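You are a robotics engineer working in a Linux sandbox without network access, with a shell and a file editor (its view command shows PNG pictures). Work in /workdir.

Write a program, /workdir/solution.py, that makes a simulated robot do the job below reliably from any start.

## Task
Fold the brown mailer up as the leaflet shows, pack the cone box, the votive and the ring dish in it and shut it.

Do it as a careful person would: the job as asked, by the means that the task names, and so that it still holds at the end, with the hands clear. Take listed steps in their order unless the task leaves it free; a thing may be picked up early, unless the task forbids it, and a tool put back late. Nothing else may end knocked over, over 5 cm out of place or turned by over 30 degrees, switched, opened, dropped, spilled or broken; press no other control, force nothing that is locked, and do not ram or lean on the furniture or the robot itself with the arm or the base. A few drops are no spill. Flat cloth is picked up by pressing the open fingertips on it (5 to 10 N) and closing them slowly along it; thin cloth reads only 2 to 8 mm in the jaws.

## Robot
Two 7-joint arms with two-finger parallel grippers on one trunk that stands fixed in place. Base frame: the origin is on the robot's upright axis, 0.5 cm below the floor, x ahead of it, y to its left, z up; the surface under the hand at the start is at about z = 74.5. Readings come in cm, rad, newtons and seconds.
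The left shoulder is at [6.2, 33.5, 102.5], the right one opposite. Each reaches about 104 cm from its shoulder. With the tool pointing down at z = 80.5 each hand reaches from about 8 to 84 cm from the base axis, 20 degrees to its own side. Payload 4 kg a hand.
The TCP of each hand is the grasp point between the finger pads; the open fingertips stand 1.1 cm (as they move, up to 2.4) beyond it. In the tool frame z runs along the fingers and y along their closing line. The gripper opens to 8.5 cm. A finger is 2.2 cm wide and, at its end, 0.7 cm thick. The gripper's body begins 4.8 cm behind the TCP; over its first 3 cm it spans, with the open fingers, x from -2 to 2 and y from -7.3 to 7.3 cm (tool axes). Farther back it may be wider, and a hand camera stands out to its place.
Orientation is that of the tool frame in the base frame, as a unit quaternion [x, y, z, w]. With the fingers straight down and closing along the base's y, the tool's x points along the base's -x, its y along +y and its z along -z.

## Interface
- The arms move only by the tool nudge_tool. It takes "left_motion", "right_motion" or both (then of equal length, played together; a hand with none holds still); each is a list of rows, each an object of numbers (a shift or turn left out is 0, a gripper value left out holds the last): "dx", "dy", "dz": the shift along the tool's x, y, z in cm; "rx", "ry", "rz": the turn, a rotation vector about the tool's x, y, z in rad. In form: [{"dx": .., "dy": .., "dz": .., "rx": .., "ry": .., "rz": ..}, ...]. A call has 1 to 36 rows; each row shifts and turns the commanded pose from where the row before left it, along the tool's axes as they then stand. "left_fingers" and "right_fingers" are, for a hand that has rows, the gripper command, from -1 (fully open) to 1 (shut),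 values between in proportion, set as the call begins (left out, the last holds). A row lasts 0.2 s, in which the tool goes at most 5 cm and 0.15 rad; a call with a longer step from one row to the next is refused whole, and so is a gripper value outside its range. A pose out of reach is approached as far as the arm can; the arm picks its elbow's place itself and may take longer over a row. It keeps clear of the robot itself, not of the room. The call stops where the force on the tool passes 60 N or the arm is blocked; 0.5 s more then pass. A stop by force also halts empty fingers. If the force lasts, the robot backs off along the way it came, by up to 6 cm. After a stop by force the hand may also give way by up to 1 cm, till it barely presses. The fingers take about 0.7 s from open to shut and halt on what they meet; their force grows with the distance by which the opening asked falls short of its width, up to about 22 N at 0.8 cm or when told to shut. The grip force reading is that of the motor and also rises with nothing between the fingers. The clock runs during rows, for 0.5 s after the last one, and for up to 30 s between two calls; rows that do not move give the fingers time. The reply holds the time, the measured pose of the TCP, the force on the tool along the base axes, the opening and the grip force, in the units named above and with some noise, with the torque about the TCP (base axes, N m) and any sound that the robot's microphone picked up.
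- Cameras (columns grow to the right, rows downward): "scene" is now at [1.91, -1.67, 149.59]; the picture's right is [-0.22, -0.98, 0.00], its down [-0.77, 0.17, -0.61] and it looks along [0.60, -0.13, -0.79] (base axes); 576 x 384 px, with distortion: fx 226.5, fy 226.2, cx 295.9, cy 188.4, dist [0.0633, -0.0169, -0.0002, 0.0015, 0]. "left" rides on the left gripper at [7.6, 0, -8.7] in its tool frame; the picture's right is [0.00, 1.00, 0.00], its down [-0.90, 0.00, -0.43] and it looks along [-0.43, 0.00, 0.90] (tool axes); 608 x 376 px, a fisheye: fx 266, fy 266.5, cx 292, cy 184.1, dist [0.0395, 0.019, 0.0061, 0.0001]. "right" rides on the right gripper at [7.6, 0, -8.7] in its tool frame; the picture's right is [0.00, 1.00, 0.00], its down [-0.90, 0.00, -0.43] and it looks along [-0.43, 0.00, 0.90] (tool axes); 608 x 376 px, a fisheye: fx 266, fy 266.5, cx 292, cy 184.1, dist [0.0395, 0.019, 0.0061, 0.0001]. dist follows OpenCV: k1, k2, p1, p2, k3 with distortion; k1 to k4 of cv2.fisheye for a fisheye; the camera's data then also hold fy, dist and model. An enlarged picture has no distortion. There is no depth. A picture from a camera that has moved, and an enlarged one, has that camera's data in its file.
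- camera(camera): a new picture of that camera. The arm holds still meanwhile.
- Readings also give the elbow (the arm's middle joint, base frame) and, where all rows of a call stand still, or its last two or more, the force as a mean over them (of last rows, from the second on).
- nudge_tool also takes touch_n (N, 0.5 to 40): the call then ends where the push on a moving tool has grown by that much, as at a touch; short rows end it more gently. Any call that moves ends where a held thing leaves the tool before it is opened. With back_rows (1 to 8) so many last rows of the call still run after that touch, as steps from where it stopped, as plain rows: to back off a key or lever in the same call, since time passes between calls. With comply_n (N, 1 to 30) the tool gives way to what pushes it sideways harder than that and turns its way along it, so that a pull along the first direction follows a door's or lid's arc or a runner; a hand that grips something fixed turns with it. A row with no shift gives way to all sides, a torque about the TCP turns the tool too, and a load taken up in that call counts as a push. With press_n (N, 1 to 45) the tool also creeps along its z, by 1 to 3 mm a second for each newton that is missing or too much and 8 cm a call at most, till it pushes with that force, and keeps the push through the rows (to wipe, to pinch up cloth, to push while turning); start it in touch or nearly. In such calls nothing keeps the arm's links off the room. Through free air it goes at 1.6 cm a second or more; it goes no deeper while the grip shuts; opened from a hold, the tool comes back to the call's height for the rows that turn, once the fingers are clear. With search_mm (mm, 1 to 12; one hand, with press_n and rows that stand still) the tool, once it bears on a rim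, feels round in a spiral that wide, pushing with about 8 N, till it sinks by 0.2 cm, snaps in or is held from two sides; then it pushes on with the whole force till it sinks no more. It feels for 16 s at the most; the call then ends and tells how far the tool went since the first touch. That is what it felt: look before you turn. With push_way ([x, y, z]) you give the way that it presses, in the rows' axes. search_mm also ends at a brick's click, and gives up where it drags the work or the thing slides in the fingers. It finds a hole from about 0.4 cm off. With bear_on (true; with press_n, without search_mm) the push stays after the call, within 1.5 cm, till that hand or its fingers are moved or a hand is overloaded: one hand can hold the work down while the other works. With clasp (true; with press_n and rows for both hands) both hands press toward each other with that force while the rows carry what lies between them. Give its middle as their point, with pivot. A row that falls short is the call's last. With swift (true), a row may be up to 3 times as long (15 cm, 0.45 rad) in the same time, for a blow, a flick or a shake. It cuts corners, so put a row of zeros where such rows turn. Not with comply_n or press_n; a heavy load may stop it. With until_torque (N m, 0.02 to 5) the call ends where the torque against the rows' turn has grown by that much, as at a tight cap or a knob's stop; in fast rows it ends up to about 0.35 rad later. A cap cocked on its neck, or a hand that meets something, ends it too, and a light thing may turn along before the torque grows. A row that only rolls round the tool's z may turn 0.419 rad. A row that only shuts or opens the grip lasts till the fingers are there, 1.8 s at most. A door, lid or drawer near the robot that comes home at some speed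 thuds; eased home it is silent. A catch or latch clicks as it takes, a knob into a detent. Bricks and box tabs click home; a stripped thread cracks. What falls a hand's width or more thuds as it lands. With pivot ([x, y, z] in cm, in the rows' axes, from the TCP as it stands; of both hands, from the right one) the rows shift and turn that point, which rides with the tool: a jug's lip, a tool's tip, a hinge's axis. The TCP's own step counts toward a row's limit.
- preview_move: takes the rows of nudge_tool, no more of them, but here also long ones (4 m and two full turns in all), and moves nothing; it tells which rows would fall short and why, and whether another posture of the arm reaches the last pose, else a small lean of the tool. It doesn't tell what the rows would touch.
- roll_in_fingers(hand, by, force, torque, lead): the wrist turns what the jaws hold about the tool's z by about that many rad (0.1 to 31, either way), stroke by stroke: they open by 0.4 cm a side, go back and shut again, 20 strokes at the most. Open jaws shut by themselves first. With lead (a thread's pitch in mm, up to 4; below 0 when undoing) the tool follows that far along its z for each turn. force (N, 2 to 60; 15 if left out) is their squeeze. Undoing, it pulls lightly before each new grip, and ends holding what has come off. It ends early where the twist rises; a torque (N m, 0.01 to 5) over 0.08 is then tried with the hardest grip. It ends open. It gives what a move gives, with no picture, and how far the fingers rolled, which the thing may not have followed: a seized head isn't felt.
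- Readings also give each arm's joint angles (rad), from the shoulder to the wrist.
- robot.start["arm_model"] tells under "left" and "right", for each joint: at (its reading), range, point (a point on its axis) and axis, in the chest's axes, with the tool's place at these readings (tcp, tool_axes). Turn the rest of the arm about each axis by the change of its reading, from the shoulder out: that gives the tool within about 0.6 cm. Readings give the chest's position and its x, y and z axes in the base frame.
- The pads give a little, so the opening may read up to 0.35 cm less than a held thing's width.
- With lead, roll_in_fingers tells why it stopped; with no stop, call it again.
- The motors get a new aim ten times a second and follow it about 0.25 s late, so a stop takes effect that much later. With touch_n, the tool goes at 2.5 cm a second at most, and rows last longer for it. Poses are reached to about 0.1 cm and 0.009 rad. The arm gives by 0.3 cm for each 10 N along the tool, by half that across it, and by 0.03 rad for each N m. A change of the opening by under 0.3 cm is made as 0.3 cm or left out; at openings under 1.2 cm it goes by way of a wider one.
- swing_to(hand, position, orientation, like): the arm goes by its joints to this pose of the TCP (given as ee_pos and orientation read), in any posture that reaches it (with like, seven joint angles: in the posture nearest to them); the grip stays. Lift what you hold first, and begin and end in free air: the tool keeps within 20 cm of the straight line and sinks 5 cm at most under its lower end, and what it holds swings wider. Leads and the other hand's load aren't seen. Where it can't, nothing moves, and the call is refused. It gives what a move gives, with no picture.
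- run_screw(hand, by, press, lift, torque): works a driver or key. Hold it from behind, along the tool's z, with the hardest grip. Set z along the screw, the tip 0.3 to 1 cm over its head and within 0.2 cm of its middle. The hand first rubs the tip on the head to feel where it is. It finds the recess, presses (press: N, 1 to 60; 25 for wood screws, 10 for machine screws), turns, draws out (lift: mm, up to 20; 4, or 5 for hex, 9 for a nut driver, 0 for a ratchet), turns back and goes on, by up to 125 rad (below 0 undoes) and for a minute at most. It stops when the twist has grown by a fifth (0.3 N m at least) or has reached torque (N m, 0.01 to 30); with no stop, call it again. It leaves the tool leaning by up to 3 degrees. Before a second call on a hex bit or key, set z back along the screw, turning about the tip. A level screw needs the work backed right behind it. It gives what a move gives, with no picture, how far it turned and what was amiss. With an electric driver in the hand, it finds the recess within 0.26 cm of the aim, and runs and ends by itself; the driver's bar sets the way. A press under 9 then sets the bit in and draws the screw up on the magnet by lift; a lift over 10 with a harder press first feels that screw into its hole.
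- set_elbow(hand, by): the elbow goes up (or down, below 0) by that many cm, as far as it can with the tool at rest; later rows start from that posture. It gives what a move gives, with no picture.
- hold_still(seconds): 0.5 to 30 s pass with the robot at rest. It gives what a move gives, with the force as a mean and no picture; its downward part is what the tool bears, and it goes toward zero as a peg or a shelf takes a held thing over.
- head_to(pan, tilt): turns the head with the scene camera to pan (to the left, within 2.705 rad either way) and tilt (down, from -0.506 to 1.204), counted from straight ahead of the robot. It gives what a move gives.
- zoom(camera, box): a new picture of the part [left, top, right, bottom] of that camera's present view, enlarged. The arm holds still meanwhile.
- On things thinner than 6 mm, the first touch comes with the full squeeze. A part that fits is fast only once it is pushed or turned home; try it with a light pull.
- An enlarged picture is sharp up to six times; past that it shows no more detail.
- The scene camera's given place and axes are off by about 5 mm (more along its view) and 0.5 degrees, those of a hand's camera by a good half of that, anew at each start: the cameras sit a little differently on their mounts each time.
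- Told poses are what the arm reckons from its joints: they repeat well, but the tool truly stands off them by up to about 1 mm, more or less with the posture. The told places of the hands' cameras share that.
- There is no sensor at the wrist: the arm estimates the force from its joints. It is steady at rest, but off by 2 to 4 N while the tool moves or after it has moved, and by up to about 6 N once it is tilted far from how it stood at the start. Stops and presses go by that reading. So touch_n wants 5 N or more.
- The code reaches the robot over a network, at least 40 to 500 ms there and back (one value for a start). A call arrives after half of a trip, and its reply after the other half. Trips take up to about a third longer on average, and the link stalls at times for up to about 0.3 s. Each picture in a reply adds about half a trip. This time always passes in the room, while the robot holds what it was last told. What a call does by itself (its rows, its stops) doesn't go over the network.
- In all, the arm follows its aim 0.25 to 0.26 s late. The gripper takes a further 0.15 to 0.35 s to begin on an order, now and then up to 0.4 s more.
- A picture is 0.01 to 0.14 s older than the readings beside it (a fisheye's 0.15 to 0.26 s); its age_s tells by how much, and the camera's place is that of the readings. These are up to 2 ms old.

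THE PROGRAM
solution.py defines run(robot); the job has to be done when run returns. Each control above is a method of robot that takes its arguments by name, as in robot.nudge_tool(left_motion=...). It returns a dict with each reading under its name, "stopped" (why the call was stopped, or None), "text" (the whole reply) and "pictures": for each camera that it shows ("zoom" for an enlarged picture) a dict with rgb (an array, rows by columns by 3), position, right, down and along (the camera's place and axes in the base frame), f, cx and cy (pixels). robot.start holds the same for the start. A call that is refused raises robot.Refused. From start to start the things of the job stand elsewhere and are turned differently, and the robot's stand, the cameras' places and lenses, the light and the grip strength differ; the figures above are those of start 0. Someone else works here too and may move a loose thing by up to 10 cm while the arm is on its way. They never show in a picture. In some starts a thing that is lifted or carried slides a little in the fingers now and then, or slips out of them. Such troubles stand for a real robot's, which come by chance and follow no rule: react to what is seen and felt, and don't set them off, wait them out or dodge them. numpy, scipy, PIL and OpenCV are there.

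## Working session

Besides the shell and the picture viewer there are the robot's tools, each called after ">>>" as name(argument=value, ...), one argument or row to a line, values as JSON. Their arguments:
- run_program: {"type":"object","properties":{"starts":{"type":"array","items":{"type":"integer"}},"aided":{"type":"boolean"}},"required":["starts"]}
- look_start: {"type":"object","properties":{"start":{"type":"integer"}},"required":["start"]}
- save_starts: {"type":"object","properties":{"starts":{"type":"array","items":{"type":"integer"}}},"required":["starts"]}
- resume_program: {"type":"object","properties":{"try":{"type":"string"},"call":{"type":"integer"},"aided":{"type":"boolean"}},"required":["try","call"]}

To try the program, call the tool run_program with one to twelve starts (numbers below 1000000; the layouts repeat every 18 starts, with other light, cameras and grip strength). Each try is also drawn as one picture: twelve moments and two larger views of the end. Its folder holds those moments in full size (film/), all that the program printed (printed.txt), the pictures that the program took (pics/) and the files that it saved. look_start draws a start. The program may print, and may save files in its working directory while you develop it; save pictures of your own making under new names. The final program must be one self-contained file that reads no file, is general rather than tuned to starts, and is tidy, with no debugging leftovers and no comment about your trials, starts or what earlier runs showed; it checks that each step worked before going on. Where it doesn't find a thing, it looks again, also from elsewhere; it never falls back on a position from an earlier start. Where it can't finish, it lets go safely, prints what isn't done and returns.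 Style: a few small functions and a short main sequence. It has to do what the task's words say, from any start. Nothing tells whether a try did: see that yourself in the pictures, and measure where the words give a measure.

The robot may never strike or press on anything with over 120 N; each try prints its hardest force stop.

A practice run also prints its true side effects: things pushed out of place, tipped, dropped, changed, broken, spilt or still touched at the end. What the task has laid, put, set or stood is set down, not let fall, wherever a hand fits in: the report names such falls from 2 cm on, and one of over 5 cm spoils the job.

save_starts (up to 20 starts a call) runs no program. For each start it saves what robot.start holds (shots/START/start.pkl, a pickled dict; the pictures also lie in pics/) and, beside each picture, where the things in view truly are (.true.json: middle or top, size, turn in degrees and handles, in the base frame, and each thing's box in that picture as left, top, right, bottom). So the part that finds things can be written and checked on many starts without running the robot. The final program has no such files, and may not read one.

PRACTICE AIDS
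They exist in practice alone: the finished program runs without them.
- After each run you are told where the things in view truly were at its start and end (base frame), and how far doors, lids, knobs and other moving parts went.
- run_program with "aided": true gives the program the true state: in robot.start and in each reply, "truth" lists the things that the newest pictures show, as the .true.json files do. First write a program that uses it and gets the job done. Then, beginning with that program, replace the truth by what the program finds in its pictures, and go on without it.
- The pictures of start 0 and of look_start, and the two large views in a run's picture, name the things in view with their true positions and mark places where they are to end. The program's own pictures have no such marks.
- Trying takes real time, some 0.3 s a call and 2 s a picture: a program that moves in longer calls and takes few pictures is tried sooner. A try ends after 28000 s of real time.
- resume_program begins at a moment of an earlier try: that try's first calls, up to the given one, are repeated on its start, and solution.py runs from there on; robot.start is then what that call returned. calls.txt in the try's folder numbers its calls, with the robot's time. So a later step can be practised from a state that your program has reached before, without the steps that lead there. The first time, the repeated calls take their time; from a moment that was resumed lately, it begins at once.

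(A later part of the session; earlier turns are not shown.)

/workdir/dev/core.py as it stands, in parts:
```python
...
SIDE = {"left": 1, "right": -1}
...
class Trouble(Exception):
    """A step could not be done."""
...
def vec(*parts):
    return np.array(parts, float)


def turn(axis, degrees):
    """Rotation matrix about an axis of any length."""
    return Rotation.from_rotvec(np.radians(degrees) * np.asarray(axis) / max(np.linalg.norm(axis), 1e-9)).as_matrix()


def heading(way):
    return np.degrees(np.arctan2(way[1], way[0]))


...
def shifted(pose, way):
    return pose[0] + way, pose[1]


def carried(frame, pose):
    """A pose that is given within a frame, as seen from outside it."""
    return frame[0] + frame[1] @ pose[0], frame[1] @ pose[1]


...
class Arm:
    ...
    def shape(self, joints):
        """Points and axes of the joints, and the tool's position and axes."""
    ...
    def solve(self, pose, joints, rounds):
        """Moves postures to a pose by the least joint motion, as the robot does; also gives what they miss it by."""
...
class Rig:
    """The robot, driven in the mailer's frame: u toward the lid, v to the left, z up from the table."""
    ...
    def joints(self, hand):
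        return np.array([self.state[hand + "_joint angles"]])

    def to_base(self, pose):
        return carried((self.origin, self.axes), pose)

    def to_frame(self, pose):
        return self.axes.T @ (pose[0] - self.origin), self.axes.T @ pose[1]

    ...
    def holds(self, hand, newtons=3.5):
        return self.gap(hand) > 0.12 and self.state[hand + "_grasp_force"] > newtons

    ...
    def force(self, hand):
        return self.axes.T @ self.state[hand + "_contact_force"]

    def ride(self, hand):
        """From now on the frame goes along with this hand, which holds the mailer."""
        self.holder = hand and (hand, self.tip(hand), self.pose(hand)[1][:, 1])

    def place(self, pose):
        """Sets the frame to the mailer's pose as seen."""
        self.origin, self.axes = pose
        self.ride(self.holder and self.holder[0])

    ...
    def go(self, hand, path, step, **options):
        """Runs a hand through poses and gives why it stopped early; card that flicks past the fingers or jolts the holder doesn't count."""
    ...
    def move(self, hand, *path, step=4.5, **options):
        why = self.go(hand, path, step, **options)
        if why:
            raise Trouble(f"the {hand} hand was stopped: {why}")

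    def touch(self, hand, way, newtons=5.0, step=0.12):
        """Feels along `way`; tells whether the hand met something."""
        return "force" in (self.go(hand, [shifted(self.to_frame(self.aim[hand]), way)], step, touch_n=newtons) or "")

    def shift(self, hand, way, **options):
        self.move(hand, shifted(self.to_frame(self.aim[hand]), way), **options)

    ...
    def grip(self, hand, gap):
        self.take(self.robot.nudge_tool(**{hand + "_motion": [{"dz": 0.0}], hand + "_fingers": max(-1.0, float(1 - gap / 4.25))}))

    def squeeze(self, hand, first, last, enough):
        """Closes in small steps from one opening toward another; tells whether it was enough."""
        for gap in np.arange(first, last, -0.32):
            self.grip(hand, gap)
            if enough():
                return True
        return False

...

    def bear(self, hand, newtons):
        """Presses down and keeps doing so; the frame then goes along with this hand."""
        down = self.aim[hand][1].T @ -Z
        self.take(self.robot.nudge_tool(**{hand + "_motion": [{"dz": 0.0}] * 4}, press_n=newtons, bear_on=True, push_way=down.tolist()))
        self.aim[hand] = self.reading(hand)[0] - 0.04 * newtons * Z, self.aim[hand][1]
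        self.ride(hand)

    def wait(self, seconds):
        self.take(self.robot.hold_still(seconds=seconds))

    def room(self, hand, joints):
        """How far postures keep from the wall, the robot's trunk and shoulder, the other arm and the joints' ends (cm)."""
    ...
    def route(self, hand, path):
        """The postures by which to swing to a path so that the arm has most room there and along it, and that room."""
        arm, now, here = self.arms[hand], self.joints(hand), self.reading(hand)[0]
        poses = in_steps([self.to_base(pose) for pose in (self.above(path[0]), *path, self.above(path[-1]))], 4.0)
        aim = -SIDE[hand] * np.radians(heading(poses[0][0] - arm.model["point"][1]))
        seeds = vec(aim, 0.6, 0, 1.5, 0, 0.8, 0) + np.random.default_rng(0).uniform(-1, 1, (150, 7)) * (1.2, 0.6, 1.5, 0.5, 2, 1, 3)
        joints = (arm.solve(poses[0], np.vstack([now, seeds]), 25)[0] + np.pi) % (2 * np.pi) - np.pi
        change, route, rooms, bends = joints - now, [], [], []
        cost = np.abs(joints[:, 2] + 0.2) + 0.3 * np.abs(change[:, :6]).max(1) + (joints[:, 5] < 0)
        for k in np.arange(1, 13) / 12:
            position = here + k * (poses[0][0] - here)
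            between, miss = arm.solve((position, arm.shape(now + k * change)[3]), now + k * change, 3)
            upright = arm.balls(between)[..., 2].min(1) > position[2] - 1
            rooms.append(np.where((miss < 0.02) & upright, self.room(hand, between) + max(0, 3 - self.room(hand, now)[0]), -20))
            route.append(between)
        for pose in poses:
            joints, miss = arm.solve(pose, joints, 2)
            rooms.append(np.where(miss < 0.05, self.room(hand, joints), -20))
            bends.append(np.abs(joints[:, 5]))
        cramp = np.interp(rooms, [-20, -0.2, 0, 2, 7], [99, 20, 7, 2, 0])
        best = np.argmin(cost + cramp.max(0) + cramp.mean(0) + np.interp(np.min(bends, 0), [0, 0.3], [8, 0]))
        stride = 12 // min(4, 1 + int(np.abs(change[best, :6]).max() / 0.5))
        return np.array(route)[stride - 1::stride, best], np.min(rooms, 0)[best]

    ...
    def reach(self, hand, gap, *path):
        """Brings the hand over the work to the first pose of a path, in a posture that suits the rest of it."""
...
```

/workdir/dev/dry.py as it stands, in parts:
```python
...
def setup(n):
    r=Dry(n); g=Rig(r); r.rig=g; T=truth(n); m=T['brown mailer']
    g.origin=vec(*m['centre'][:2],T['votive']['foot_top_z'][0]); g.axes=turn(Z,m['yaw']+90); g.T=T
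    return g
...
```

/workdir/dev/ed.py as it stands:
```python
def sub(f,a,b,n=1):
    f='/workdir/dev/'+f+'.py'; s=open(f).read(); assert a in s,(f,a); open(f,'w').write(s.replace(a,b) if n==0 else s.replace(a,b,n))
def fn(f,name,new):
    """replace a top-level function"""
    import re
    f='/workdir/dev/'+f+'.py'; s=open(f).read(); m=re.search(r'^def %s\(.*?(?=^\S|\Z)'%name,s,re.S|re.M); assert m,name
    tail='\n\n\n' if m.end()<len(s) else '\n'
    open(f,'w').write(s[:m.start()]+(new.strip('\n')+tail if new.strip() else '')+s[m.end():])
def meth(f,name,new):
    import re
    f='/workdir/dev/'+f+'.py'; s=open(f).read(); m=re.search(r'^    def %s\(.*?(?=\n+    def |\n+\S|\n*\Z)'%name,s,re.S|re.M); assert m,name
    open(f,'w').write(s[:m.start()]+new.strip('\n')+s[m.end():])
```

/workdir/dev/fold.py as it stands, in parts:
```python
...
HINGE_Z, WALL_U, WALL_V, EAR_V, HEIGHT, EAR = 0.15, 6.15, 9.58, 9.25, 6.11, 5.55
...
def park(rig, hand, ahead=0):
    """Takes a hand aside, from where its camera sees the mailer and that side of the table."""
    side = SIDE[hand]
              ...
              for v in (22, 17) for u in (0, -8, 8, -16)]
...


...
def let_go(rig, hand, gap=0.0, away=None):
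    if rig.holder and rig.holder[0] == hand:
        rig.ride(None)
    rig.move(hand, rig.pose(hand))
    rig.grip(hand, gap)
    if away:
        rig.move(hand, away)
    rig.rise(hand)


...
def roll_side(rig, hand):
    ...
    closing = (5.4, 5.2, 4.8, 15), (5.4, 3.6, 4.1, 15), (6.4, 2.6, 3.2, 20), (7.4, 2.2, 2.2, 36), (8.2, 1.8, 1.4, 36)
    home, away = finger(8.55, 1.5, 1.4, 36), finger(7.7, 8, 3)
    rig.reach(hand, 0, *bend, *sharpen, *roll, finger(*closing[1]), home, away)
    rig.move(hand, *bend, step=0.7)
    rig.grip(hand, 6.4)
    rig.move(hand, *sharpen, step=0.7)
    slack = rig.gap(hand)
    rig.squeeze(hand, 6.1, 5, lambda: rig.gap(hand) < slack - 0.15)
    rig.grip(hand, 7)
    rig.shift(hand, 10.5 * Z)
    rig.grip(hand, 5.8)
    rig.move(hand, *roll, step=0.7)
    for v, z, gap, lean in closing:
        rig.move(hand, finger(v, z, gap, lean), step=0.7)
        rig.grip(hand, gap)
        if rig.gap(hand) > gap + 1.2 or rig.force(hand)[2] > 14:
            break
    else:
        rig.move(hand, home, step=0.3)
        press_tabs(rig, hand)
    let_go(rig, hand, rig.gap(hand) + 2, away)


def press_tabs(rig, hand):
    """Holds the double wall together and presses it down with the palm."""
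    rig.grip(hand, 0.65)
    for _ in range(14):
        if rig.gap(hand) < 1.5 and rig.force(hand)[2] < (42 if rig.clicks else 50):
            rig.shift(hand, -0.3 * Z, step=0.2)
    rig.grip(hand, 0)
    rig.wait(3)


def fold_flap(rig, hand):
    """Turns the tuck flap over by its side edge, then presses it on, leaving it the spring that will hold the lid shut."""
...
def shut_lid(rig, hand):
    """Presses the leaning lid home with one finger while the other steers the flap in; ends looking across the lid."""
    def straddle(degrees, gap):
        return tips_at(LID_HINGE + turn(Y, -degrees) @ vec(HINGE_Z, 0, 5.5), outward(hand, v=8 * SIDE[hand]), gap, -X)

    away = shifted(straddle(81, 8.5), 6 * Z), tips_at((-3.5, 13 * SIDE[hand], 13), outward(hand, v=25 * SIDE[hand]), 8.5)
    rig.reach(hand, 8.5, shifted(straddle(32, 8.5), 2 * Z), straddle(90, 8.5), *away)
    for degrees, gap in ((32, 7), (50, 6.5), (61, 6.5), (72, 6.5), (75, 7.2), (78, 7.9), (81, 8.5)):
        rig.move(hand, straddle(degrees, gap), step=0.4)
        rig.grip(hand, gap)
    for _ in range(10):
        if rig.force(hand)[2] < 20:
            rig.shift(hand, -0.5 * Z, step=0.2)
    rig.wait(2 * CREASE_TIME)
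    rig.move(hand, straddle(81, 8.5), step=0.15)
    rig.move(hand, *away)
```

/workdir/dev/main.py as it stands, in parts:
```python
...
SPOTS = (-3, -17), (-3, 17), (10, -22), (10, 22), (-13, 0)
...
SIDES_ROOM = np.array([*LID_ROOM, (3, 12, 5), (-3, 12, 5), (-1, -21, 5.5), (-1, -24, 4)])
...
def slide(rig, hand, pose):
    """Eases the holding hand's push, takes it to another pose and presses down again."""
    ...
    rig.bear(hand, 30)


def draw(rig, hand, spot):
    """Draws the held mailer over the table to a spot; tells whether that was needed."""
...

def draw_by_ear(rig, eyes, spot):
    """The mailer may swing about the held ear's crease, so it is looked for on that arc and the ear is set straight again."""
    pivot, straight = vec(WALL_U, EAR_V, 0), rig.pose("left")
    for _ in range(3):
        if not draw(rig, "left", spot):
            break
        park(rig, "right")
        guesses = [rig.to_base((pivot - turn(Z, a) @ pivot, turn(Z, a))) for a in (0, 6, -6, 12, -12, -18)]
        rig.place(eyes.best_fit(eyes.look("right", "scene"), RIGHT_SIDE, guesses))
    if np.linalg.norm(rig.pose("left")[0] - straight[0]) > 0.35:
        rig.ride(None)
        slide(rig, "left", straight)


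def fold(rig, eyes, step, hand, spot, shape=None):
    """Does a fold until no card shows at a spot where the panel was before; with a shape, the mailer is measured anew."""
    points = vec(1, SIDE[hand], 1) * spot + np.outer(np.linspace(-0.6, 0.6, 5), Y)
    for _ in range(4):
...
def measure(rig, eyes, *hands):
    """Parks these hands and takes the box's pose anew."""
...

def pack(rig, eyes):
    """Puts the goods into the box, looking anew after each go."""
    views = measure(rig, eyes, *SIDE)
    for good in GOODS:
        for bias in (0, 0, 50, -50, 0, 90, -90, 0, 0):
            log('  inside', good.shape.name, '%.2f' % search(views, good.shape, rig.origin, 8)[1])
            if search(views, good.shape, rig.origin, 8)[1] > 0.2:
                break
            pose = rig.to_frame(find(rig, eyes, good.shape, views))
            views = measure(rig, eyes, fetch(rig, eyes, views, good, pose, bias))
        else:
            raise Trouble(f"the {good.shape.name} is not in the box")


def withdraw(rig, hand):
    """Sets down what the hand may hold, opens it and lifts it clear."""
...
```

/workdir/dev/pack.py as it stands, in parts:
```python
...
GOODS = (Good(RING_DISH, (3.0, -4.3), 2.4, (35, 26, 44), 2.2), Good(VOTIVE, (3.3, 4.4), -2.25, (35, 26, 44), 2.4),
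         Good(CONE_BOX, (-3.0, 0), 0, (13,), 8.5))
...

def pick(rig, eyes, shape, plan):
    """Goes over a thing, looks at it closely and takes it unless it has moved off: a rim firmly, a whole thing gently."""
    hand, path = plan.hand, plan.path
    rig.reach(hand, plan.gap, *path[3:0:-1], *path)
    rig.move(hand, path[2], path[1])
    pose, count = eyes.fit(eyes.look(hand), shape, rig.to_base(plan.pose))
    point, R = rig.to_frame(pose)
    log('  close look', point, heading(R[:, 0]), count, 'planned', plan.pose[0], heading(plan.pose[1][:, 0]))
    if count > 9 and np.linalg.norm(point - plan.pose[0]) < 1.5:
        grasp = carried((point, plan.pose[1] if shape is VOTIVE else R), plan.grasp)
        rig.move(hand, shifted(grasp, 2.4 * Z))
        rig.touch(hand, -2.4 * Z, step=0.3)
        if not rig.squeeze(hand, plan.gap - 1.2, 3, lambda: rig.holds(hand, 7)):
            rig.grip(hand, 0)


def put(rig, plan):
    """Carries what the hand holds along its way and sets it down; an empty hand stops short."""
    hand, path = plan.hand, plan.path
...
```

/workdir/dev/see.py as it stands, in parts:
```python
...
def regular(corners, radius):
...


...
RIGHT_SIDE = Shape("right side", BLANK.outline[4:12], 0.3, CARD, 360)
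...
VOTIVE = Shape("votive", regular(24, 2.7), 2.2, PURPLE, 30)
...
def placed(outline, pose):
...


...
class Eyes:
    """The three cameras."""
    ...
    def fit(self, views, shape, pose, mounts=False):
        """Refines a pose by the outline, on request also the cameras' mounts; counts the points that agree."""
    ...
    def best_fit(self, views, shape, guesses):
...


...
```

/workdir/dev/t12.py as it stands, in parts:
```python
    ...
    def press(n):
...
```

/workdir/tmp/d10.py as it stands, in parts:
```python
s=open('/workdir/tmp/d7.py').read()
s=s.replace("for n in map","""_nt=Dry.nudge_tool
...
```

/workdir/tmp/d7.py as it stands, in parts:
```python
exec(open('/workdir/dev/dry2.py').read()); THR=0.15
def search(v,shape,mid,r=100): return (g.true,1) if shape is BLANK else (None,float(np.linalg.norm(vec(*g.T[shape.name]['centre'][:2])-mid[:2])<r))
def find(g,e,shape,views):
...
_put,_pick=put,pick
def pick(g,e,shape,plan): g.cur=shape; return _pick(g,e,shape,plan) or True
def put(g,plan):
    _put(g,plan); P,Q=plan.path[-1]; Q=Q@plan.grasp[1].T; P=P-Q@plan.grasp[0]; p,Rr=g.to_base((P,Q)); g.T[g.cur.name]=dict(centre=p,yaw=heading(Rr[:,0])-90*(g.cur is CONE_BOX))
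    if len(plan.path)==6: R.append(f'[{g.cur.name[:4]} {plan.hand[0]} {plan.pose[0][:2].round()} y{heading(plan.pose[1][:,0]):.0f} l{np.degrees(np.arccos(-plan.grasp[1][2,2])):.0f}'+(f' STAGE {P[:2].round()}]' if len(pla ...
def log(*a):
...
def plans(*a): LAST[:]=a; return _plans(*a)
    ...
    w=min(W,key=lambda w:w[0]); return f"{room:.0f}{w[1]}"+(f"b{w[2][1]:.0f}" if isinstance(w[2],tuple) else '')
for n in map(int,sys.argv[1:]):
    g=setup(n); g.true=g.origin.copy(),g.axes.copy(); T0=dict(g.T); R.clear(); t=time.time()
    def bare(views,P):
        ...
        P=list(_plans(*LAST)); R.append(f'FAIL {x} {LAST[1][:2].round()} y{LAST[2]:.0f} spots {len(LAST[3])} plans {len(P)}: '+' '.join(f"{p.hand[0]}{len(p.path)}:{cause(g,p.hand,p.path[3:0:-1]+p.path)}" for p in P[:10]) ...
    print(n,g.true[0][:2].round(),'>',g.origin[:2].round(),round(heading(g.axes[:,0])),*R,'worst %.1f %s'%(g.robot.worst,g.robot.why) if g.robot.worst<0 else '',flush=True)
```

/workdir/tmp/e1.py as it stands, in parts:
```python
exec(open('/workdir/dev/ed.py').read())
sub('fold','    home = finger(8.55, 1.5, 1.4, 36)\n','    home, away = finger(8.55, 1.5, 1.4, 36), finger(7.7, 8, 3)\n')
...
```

```bash
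cd /workdir
python3 - <<'E'
exec(open('/workdir/dev/ed.py').read())
sub('core','''    def bear(self''','''    def press(self, hand, newtons):
        """Pushes down in small steps until the hand feels this force."""
        for _ in range(16):
            if np.linalg.norm(self.force(hand)) < newtons:
                self.go(hand, [shifted(self.to_frame(self.aim[hand]), -0.3 * Z)], 0.2)

    def bear(self''')
sub('core','joints, miss = arm.solve(pose, joints, 2)','joints, miss = arm.solve(pose, joints, 3)')
fn('fold','press_tabs','''def press_tabs(rig, hand):
    """Presses the double wall down with the palm while the fingers by turns squeeze it and ease off, till both tabs click."""
    for gap in [0.65, 1.35] * 5 + [0.65]:
        rig.grip(hand, gap)
        if rig.gap(hand) < 1.5:
            rig.press(hand, 43)
            rig.press(hand, 0 if rig.clicks > 1 else 49)
        rig.wait(2)
        if rig.clicks > 1:
            break
''')
sub('fold','''    for _ in range(10):
        if rig.force(hand)[2] < 20:
            rig.shift(hand, -0.5 * Z, step=0.2)
''','''    rig.press(hand, 22)
''')
sub('fold','''    rig.grip(hand, 7)
''','''    rig.grip(hand, 8.2)
''')
fn('main','draw_by_ear','''def draw_by_ear(rig, eyes, spot):
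    """The mailer may swing about the held ear's crease, so it is looked for on that arc and the ear is set straight again."""
    def look():
        park(rig, "right")
        guesses = [rig.to_base((pivot - turn(Z, a) @ pivot, turn(Z, a))) for a in sorted(range(-30, 19, 6), key=abs)]
        rig.place(eyes.best_fit(eyes.look("right", "scene"), RIGHT_SIDE, guesses))

    pivot, straight = vec(WALL_U, EAR_V, 0), rig.pose("left")
    for _ in range(2):
        if draw(rig, "left", spot):
            look()
    for _ in range(2):
        if abs(rig.pose("left")[0][1] - straight[0][1]) > 0.5:
            rig.ride(None)
            slide(rig, "left", straight)
            look()
''')
fn('pack','pick','''def pick(rig, eyes, shape, plan):
    """Looks at a thing closely and takes it: a rim firmly, a whole thing gently. If it lies otherwise than planned, gives its pose."""
    hand, path = plan.hand, plan.path
    rig.reach(hand, plan.gap, *path[3:0:-1], *path)
    rig.move(hand, path[2], path[1])
    pose, count = eyes.fit(eyes.look(hand), shape, rig.to_base(plan.pose))
    point, R = rig.to_frame(pose)[0], plan.pose[1] if shape is VOTIVE else rig.to_frame(pose)[1]
    log('  close look', point, heading(R[:, 0]), count, 'planned', plan.pose[0], heading(plan.pose[1][:, 0]))
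    if count < 10:
        return None
    if np.linalg.norm(point - plan.pose[0]) > 1 or abs(heading(plan.pose[1].T @ R[:, 0])) > 6:
        return rig.to_base((point, R))
    rig.move(hand, shifted(carried((point, R), plan.grasp), 2.4 * Z))
    rig.touch(hand, -2.4 * Z, step=0.3)
    if not rig.squeeze(hand, plan.gap - 1.2, 3, lambda: rig.holds(hand, 7)):
        rig.grip(hand, 0)
    return None
''')
fn('main','fetch','''def choose_plan(rig, views, good, pose, bias):
    """The first way of fetching a thing that the arm has room for."""
    spots = [spot for spot in SPOTS if bare(views, placed(regular(12, 4) + spot, (rig.origin, rig.axes))).all()]
    for plan in plans(good, pose[0], heading(pose[1][:, 0]), spots, bias):
        if rig.route(plan.hand, plan.path[3:0:-1] + plan.path)[1] > 0.3:
            return plan
    raise Trouble(f"the {good.shape.name} is out of reach")
''')
fn('main','pack','''def pack(rig, eyes):
    """Puts the goods into the box, looking anew after each go."""
    views, seen = measure(rig, eyes, *SIDE), None
    for good in GOODS:
        for bias in (0, 0, 50, -50, 0, 90, -90, 0, 0, 0):
            log('  inside', good.shape.name, '%.2f' % search(views, good.shape, rig.origin, 8)[1])
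            if search(views, good.shape, rig.origin, 8)[1] > 0.2:
                break
            plan = choose_plan(rig, views, good, rig.to_frame(seen or find(rig, eyes, good.shape, views)), bias)
            seen = pick(rig, eyes, good.shape, plan)
            put(rig, plan)
            views = measure(rig, eyes, plan.hand)
        else:
            raise Trouble(f"the {good.shape.name} is not in the box")
''')
E
dev/l 83 | grep -E "shut_lid W" | cut -c1-120 | head -4;  dev/l 83 | grep "inside" | awk '{print $NF}' | sort -n | uniq -c | tr -s ' \n' ' '
cat > tmp/fz.py <<'E'
"""fuzzed dry runs: fz.py seed layouts..."""
s=open('/workdir/tmp/d7.py').read()
import sys
SEED=int(sys.argv.pop(1))
s=s.replace("return _pick(g,e,shape,plan) or True","return _pick(g,e,shape,plan)").replace("THR=0.15","THR=-1").replace("g.robot.worst<0","g.robot.worst<-2").replace("if len(plan.path)==6: R.append","if 0: R.append")
s=s.replace("for n in map","""_ws,_fw=work_spot,find_wall
def work_spot(g,v,c):
    p,R=_ws(g,v,c); k=1 if c is SIDES_ROOM else 0.4
    return p+k*vec(RNG.uniform(-2,2),RNG.uniform(-3,2),0),turn(Z,k*RNG.uniform(-10,6))@R
def find_wall(v,t):
    w=_fw(v,t); return w[0],w[1]+RNG.uniform(-1,1)
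for n in map""").replace("g=setup(n);","""RNG=np.random.default_rng([SEED,n]); g=setup(n); g.origin[:2]+=RNG.uniform(-1,1,2); g.axes=g.axes@turn(Z,RNG.uniform(-3,3))
    w=_fw(Eyes(g.robot).first,g.origin[2]); t=g.T[GOODS[RNG.integers(3)].shape.name]; c=vec(*t['centre'])+turn(Z,RNG.uniform(0,360))[0]*RNG.uniform(4,10)
    if c@w[0]-w[1]>7: t['centre']=c; t['yaw']+=RNG.uniform(-20,20)
    pass;""")
exec(s)
E
sed -i 's/return _pick(g,e,shape,plan) or True/return _pick(g,e,shape,plan)/' tmp/d7.py
cat > dev/fz <<'E'
#!/bin/bash
cd /workdir; export OMP_NUM_THREADS=1; for s in "$@"; do python3 tmp/fz.py $s 0 1 2 3 4 5 6 7 8 > tmp/o0 2>&1 & python3 tmp/fz.py $s 9 10 11 12 13 14 15 16 17 > tmp/o1 2>&1; wait; cat tmp/o0 tmp/o1 | sed 's/\. / /g; s/\.\]/]/g; s/\[ */[/g; s/  */ /g' | grep -E ';|worst|FAIL|Error' | sed "s/^/s$s: /" | cut -c1-330; done
E
chmod +x dev/fz; time dev/fz 1 2
```

```text
540 shut_lid W l[-2.5,-0.1,5.8]w8.55/0 F[2,7,23] r[-0.1,-22.1,23.6]w0.00/36 F[0,-1,2]
570 shut_lid W l[-2.4,-0.2,5.8]w8.52/0 F[6,4,23] r[0.4,-22.0,23.5]w0.00/24 F[1,-1,-1]
540 shut_lid W l[-2.7,-0.1,6.0]w8.61/1 F[1,3,20] r[-0.1,-17.1,23.5]w0.00/26 F[-1,-1,-1]
561 shut_lid W l[-2.5,-0.2,5.8]w8.57/0 F[0,11,26] r[-0.2,-22.1,23.6]w0.00/29 F[3,-0,2]
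 17 0.00 3 0.01 2 0.05 1 0.09 1 0.10 1 0.12 1 0.44 2 0.45 4 0.46 3 0.47 3 0.48 2 0.49 5 0.50 1 0.52 s1: 0 [47 -15] > [53 -5] 3 S[51.11 -7.23]4 worst -20.0 lock_side/roll_side/let_go.l ('other', (3.4, 14.0, 15.0))
s1: AttributeError: 'Rig' object has no attribute 'true'
s1: AttributeError: 'Rig' object has no attribute 'true'
s2: 0 [46 -17] > [53 -5] 4 S[53.63 -8.19]-3 worst -20.0 lock_side/roll_side/let_go.r ('other', (3.8, 15.0, 15.0))
s2: AttributeError: 'Rig' object has no attribute 'true'
s2: 9 [43 -7] > [55 -6] -4 S[54.6 -5.88]-4 worst -20.0 lock_side/roll_side/let_go.r ('other', (3.8, 15.0, 15.0))
s2: AttributeError: 'Rig' object has no attribute 'true'
real	0m49.315s
user	1m18.447s
sys	0m0.566s
```

```bash
cd /workdir; python3 - <<'E'
exec(open('/workdir/dev/ed.py').read())
sub('fold','rig.press(hand, 22)','rig.press(hand, 24)')
sub('fold','rig.move(hand, away)','rig.move(hand, away, step=0.7)')
sub('main','rig.origin, 8)[1] > 0.2:','rig.origin, 8)[1] > 0.23:')
E
tail -5 tmp/o0; 
```

```text
    ~~~~^^^
  File "<string>", line 33, in <module>
  File "src", line 479, in find_wall
  File "<string>", line 37, in bare
AttributeError: 'Rig' object has no attribute 'true'
```

```bash
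cd /workdir; sed -i 's/    w=_fw(Eyes/    bare=_bare; w=_fw(Eyes/' tmp/fz.py; time dev/fz 1 2
```

```text
s1: 6 [39 -19] > [52 -14] 2 S[48.07 -12.17]1 hold_wall.r -1.9 (wall, (-1.9, 3.0)); wing.r -10.1 (wall, (-10.1, 3.0)); worst -20.0 pack/put/put.r ('play', 7.0)
s1: 8 [33 -8] > [52 -11] 6 S[44.36 -11.25]16 worst -20.0 pack/put/put.r ('play', 6.2)
s1: 10 [56 20] > [56 10] 5 S[57.7 12.73]14 front_ear.r -1.5 (play, -0.3); 
s1: 16 [38 -24] > [54 -14] 4 S[53.77 -14.29]4 worst -20.0 pack/put/put.r ('mast', (9.6, 3.0))
s2: 0 [46 -17] > [53 -5] 4 S[53.63 -8.19]-3 worst -20.0 pack/put/put.r ('play', 13.1)
s2: 1 [37 -19] > [46 -9] 7 S[45.16 -7.38]0 worst -20.0 pack/put/put.r ('play', 10.2)
s2: 4 [46 -16] > [54 -7] 1 S[52.17 -11.5 ]9 worst -20.0 pack/put/put.r ('mast', (8.2, 3.0))
s2: 7 [47 -18] > [53 -4] 7 S[51.01 -2.6 ]4 worst -20.0 pack/pick/pick.r ('play', 12.5)
s2: 8 [33 -10] > [49 -13] 2 S[48.63 -13.09]-9 worst -20.0 park/reach/rise.r ('play', 3.0)
s2: 10 [56 19] > [56 9] 3 S[57.52 12.75]19 front_ear.r -20.0 (other, (1.4, 14, 15.0)); 
s2: 13 [56 1] > [53 -5] 6 S[53.74 -6.95]0 worst -20.0 pack/put/put.l ('play', 9.2)
real	8m27.681s
user	14m50.911s
sys	0m1.173s
```

```bash
cd /workdir; python3 - <<'E'
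exec(open('/workdir/dev/ed.py').read())
sub('core','''            joints, miss = arm.solve(pose, joints, 3)
            rooms.append(np.where(miss < 0.05, self.room(hand, joints), -20))''','''            joints, miss = arm.solve(pose, joints, 2)
            rooms.append(np.minimum(self.room(hand, joints), np.where(miss < 0.05, np.inf, -15 * miss)))''')
E
cat > tmp/fx.py <<'E'
"""fx.py thr seed layouts: also prints postures"""
import sys
T=float(sys.argv.pop(1))
s0=open('/workdir/tmp/fz.py').read().replace('exec(s)','''s=s.replace("for n in map","""_r2=Rig.reach
def r3(self,hand,gap,*path):
    q=self.joints(hand)[0]; _r2(self,hand,gap,*path)
    if ROOMS[-1][0]<T or q[1]*self.joints(hand)[0][1]<0: print('   %.1f'%ROOMS[-1][0],ROOMS[-1][1],q,'>',self.joints(hand)[0])
Rig.reach=r3
for n in map""",1)
exec(s)''')
exec(s0)
E
export OMP_NUM_THREADS=1; python3 tmp/fx.py 0 1 6 10 > tmp/o0 & python3 tmp/fx.py 0 2 10 6 >tmp/o1; wait; cat tmp/o0 tmp/o1 | sed 's/  */ /g'
```

```text
6 [ 39. -19.] > [ 52. -14.] 2 S[ 48.07 -12.17]1 worst -20.0 job/fold_lid/fold_flap.l ('bar', (12.9, 0.0))
 -0.3 r3.r [ 0.77 0.16 0.53 1.76 -0.35 0.98 1.72] > [ 0.62 0.79 -0.06 1.63 0.17 0.6 2.6 ]
10 [56. 20.] > [56. 10.] 5 S[57.7 12.73]14 
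10 [56. 19.] > [56. 9.] 3 S[57.52 12.75]19 
6 [ 40. -20.] > [ 53. -15.] 1 S[ 52.68 -15.27]1 
```

```bash
cd /workdir; dev/b t7; (dev/fz 1 2 3 4 5 6 7 > tmp/fz.out 2>&1 &) ; echo ok
```

```text
ok
```

>>> run_program(
  starts=[38,42,44,46,50,72,75,78,80,82],
  aided=true,
)

```text
start 38: the program ran to its end; ended at 1453 s after 576 calls; force stops 0; side effects: none; picture: runs/085_start38/film.png
truly, at the start (base frame, cm): brown mailer middle [39.8, -21.0, 73.8], turned -97.0 degrees; cone box middle [55.8, -46.1, 74.6], turned 127.0 degrees; brown mailer inside top [40.2, -21.1, 73.9], turned -97.0 degrees; votive middle [68.1, 9.2, 74.7], turned 174.0 degrees; ring dish middle [70.2, -41.7, 74.5], turned -87.0 degrees; brown mailer left inner wall middle [42.0, -1.8, 73.8], turned to 0.0 degrees (shut 90.0, open 0.0); brown mailer left wall top middle [41.7, -5.1, 73.8], turned to 0.0 degrees (shut 90.0, open 0.0); drain pin middle [43.6, 15.3, 76.4], turned -88.0 degrees; brown mailer left outer wall middle [41.3, -8.5, 73.8], turned to 0.0 degrees (shut 90.0, open 0.0); brown mailer left front ear middle [32.2, -8.1, 73.8], turned to -0.0 degrees (shut 90.0, open 0.0); brown mailer right front ear middle [29.4, -31.9, 73.8], turned to -0.0 degrees (shut 90.0, open 0.0); drain pin middle [48.4, 15.5, 76.4], turned -88.0 degrees; brown mailer right wall top middle [38.0, -37.0, 73.8], turned to 0.0 degrees (shut 90.0, open 0.0); brown mailer right inner wall middle [37.6, -40.3, 73.8], turned to 0.0 degrees (shut 90.0, open 0.0); brown mailer right outer wall middle [38.4, -33.6, 73.8], turned to 0.0 degrees (shut 90.0, open 0.0); pin block middle [48.4, 15.5, 74.7], turned -88.0 degrees
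truly, at the end (base frame, cm): brown mailer left wall top middle [53.0, 3.6, 79.9], turned to 88.4 degrees (shut 90.0, open 0.0); brown mailer left lid wing middle [53.0, 2.8, 77.4], turned to 89.5 degrees (shut 90.0, open 0.0); brown mailer left outer wall middle [52.9, 4.0, 76.9], turned to 89.5 degrees (shut 90.0, open 0.0); brown mailer left inner wall middle [53.0, 3.3, 76.9], turned to 91.0 degrees (shut 90.0, open 0.0); drain pin middle [48.4, 15.5, 76.4], turned -88.0 degrees; drain pin middle [53.2, 15.6, 76.4], turned -88.0 degrees; drain pin middle [43.6, 15.3, 76.4], turned -88.0 degrees; pin block middle [48.4, 15.5, 74.7], turned -88.0 degrees; brown mailer lid middle [53.8, -5.6, 79.7], turned to 91.0 degrees (shut 90.0, open 0.0); brown mailer front wall middle [47.6, -6.1, 76.8], turned to 89.1 degrees (shut 90.0, open 0.0); brown mailer tuck flap middle [47.9, -6.1, 76.7], turned to 88.6 degrees (shut 90.0, open 0.0); brown mailer back wall middle [59.8, -5.1, 76.9], turned to 91.3 degrees (shut 90.0, open 0.0); planter core middle [46.1, 22.9, 75.8], turned 92.0 degrees; planter core middle [54.1, 23.2, 75.8], turned 92.0 degrees; thumb nut middle [62.8, 16.4, 74.5], turned 92.0 degrees; planter core middle [38.1, 22.6, 75.8], turned 92.0 degrees
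truly, parts that move: brown mailer left inner wall turns from 90 (shut) to 0 (open) degrees: 0 at the start, 0 to 121.9 on the way, 91 at the end; brown mailer left wall top turns from 90 (shut) to 0 (open) degrees: 0 at the start, 0 to 89.8 on the way, 88.4 at the end; brown mailer left outer wall turns from 90 (shut) to 0 (open) degrees: 0 at the start, 0 to 90.5 on the way, 89.5 at the end; brown mailer left front ear turns from 90 (shut) to 0 (open) degrees: -0 at the start, -4.4 to 148.1 on the way, 89.5 at the end; brown mailer right front ear turns from 90 (shut) to 0 (open) degrees: -0 at the start, -4.4 to 150.7 on the way, 89.5 at the end; brown mailer right wall top turns from 90 (shut) to 0 (open) degrees: 0 at the start, 0 to 92.5 on the way, 87 at the end; brown mailer right inner wall turns from 90 (shut) to 0 (open) degrees: 0 at the start, 0 to 119.3 on the way, 92.3 at the end; brown mailer right outer wall turns from 90 (shut) to 0 (open) degrees: 0 at the start, 0 to 90.4 on the way, 89.6 at the end
The mailer is folded, packed and shut.

start 42: the program ran to its end; ended at 1341 s after 568 calls; force stops 0; side effects: none; picture: runs/085_start42/film.png
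truly, at the start (base frame, cm): brown mailer middle [39.6, -19.4, 75.1], turned -88.0 degrees; cone box middle [50.7, -41.0, 76.0], turned 99.0 degrees; brown mailer inside top [40.0, -19.4, 75.3], turned -88.0 degrees; votive middle [56.5, 5.1, 76.1], turned 164.0 degrees; ring dish middle [59.7, -38.9, 75.9], turned 136.0 degrees; brown mailer right front ear middle [31.0, -31.7, 75.1], turned to -0.0 degrees (shut 90.0, open 0.0); brown mailer left wall top middle [39.1, -3.4, 75.1], turned to 0.0 degrees (shut 90.0, open 0.0); brown mailer left outer wall middle [39.2, -6.8, 75.1], turned to 0.0 degrees (shut 90.0, open 0.0); brown mailer right outer wall middle [40.1, -32.0, 75.1], turned to 0.0 degrees (shut 90.0, open 0.0); brown mailer left inner wall middle [38.9, 0.0, 75.1], turned to 0.0 degrees (shut 90.0, open 0.0); brown mailer right wall top middle [40.2, -35.4, 75.1], turned to 0.0 degrees (shut 90.0, open 0.0); brown mailer left front ear middle [30.1, -7.7, 75.1], turned to -0.0 degrees (shut 90.0, open 0.0); brown mailer right inner wall middle [40.3, -38.7, 75.1], turned to 0.0 degrees (shut 90.0, open 0.0); brown mailer left back ear middle [48.3, -7.1, 75.1], turned to 0.0 degrees (shut 90.0, open 0.0); brown mailer front wall middle [30.5, -19.7, 75.1], turned to 0.0 degrees (shut 90.0, open 0.0); brown mailer right back ear middle [49.1, -31.1, 75.1], turned to 0.0 degrees (shut 90.0, open 0.0)
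truly, at the end (base frame, cm): brown mailer left wall top middle [53.4, -3.1, 81.2], turned to 89.0 degrees (shut 90.0, open 0.0); brown mailer left outer wall middle [53.4, -2.7, 78.2], turned to 89.5 degrees (shut 90.0, open 0.0); brown mailer left lid wing middle [53.5, -4.0, 78.7], turned to 91.9 degrees (shut 90.0, open 0.0); brown mailer left inner wall middle [53.4, -3.4, 78.2], turned to 90.3 degrees (shut 90.0, open 0.0); brown mailer lid middle [54.2, -12.3, 81.0], turned to 91.0 degrees (shut 90.0, open 0.0); brown mailer front wall middle [48.1, -12.9, 78.1], turned to 89.1 degrees (shut 90.0, open 0.0); brown mailer tuck flap middle [48.4, -12.8, 78.0], turned to 88.6 degrees (shut 90.0, open 0.0); brown mailer back wall middle [60.3, -11.7, 78.2], turned to 91.3 degrees (shut 90.0, open 0.0); drain pin middle [48.7, 20.3, 77.8], turned -93.0 degrees; drain pin middle [43.9, 20.5, 77.8], turned -93.0 degrees; pin block middle [43.9, 20.5, 76.1], turned -93.0 degrees; brown mailer right wall top middle [55.1, -21.5, 81.2], turned to 87.6 degrees (shut 90.0, open 0.0); brown mailer right lid wing middle [55.0, -20.6, 78.7], turned to 92.1 degrees (shut 90.0, open 0.0); thumb nut middle [58.4, 20.3, 75.9], turned 87.0 degrees; brown mailer right inner wall middle [55.0, -21.1, 78.2], turned to 91.7 degrees (shut 90.0, open 0.0); drain pin middle [39.1, 20.7, 77.8], turned -93.0 degrees
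truly, parts that move: brown mailer right front ear turns from 90 (shut) to 0 (open) degrees: -0 at the start, -3.4 to 148.3 on the way, 89.5 at the end; brown mailer left wall top turns from 90 (shut) to 0 (open) degrees: 0 at the start, 0 to 90.4 on the way, 89 at the end; brown mailer left outer wall turns from 90 (shut) to 0 (open) degrees: 0 at the start, 0 to 90.5 on the way, 89.5 at the end; brown mailer right outer wall turns from 90 (shut) to 0 (open) degrees: 0 at the start, 0 to 90.5 on the way, 89.5 at the end; brown mailer left inner wall turns from 90 (shut) to 0 (open) degrees: 0 at the start, 0 to 126.5 on the way, 90.3 at the end; brown mailer right wall top turns from 90 (shut) to 0 (open) degrees: 0 at the start, 0 to 92.2 on the way, 87.6 at the end; brown mailer left front ear turns from 90 (shut) to 0 (open) degrees: -0 at the start, -3.4 to 149.9 on the way, 89.5 at the end; brown mailer right inner wall turns from 90 (shut) to 0 (open) degrees: 0 at the start, 0 to 121.1 on the way, 91.7 at the end
The mailer is folded, packed and shut.

start 44: the program ran to its end; ended at 1340 s after 591 calls; force stops 0; side effects: none; picture: runs/085_start44/film.png
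truly, at the start (base frame, cm): brown mailer middle [33.3, -9.2, 73.2], turned -106.0 degrees; cone box middle [54.7, -34.8, 74.1], turned -14.0 degrees; brown mailer inside top [33.7, -9.3, 73.4], turned -106.0 degrees; votive middle [56.6, 5.5, 74.2], turned -136.0 degrees; ring dish middle [45.1, -40.0, 74.0], turned -51.0 degrees; brown mailer left outer wall middle [36.9, 3.0, 73.2], turned to 0.0 degrees (shut 90.0, open 0.0); brown mailer left wall top middle [37.8, 6.2, 73.2], turned to 0.0 degrees (shut 90.0, open 0.0); brown mailer left inner wall middle [38.8, 9.4, 73.2], turned to 0.0 degrees (shut 90.0, open 0.0); brown mailer left back ear middle [45.4, -0.3, 73.2], turned to 0.0 degrees (shut 90.0, open 0.0); brown mailer left front ear middle [28.0, 4.9, 73.2], turned to -0.0 degrees (shut 90.0, open 0.0); drain pin middle [38.7, 21.3, 75.9], turned -90.0 degrees; drain pin middle [33.9, 21.3, 75.9], turned -90.0 degrees; drain pin middle [43.5, 21.3, 75.9], turned -90.0 degrees; brown mailer right inner wall middle [27.8, -27.7, 73.2], turned to 0.0 degrees (shut 90.0, open 0.0); brown mailer back wall middle [42.1, -11.8, 73.2], turned to -0.0 degrees (shut 90.0, open 0.0); brown mailer right back ear middle [38.6, -23.2, 73.2], turned to 0.0 degrees (shut 90.0, open 0.0)
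truly, at the end (base frame, cm): brown mailer left wall top middle [51.0, -3.8, 79.4], turned to 84.3 degrees (shut 90.0, open 0.0); brown mailer left outer wall middle [51.0, -3.5, 76.3], turned to 89.6 degrees (shut 90.0, open 0.0); brown mailer left lid wing middle [51.1, -4.8, 76.8], turned to 93.5 degrees (shut 90.0, open 0.0); brown mailer left inner wall middle [51.1, -4.2, 76.4], turned to 95.0 degrees (shut 90.0, open 0.0); brown mailer lid middle [52.1, -13.0, 79.1], turned to 91.0 degrees (shut 90.0, open 0.0); brown mailer front wall middle [45.9, -13.7, 76.2], turned to 89.1 degrees (shut 90.0, open 0.0); brown mailer tuck flap middle [46.2, -13.7, 76.2], turned to 88.6 degrees (shut 90.0, open 0.0); brown mailer back wall middle [58.1, -12.4, 76.3], turned to 91.3 degrees (shut 90.0, open 0.0); brown mailer right wall top middle [53.0, -22.3, 79.3], turned to 87.3 degrees (shut 90.0, open 0.0); brown mailer right lid wing middle [52.9, -21.4, 76.8], turned to 91.8 degrees (shut 90.0, open 0.0); brown mailer right outer wall middle [53.1, -22.6, 76.3], turned to 89.6 degrees (shut 90.0, open 0.0); brown mailer right inner wall middle [53.0, -21.9, 76.4], turned to 92.0 degrees (shut 90.0, open 0.0); drain pin middle [43.5, 21.3, 75.9], turned -90.0 degrees; drain pin middle [38.7, 21.3, 75.9], turned -90.0 degrees; thumb nut middle [53.2, 21.8, 74.0], turned 90.0 degrees; pin block middle [38.7, 21.3, 74.2], turned -90.0 degrees
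truly, parts that move: brown mailer left outer wall turns from 90 (shut) to 0 (open) degrees: 0 at the start, 0 to 90.4 on the way, 89.6 at the end; brown mailer left wall top turns from 90 (shut) to 0 (open) degrees: 0 at the start, 0 to 85.8 on the way, 84.3 at the end; brown mailer left inner wall turns from 90 (shut) to 0 (open) degrees: 0 at the start, 0 to 120.3 on the way, 95 at the end; brown mailer left back ear turns from 90 (shut) to 0 (open) degrees: 0 at the start, 0 to 156.5 on the way, 89.5 at the end; brown mailer left front ear turns from 90 (shut) to 0 (open) degrees: -0 at the start, -3.9 to 148.3 on the way, 89.5 at the end; brown mailer right inner wall turns from 90 (shut) to 0 (open) degrees: 0 at the start, 0 to 120.9 on the way, 92 at the end; brown mailer back wall turns from 90 (shut) to 0 (open) degrees: -0 at the start, -0 to 91.6 on the way, 91.3 at the end; brown mailer right back ear turns from 90 (shut) to 0 (open) degrees: 0 at the start, 0 to 154.7 on the way, 89.5 at the end
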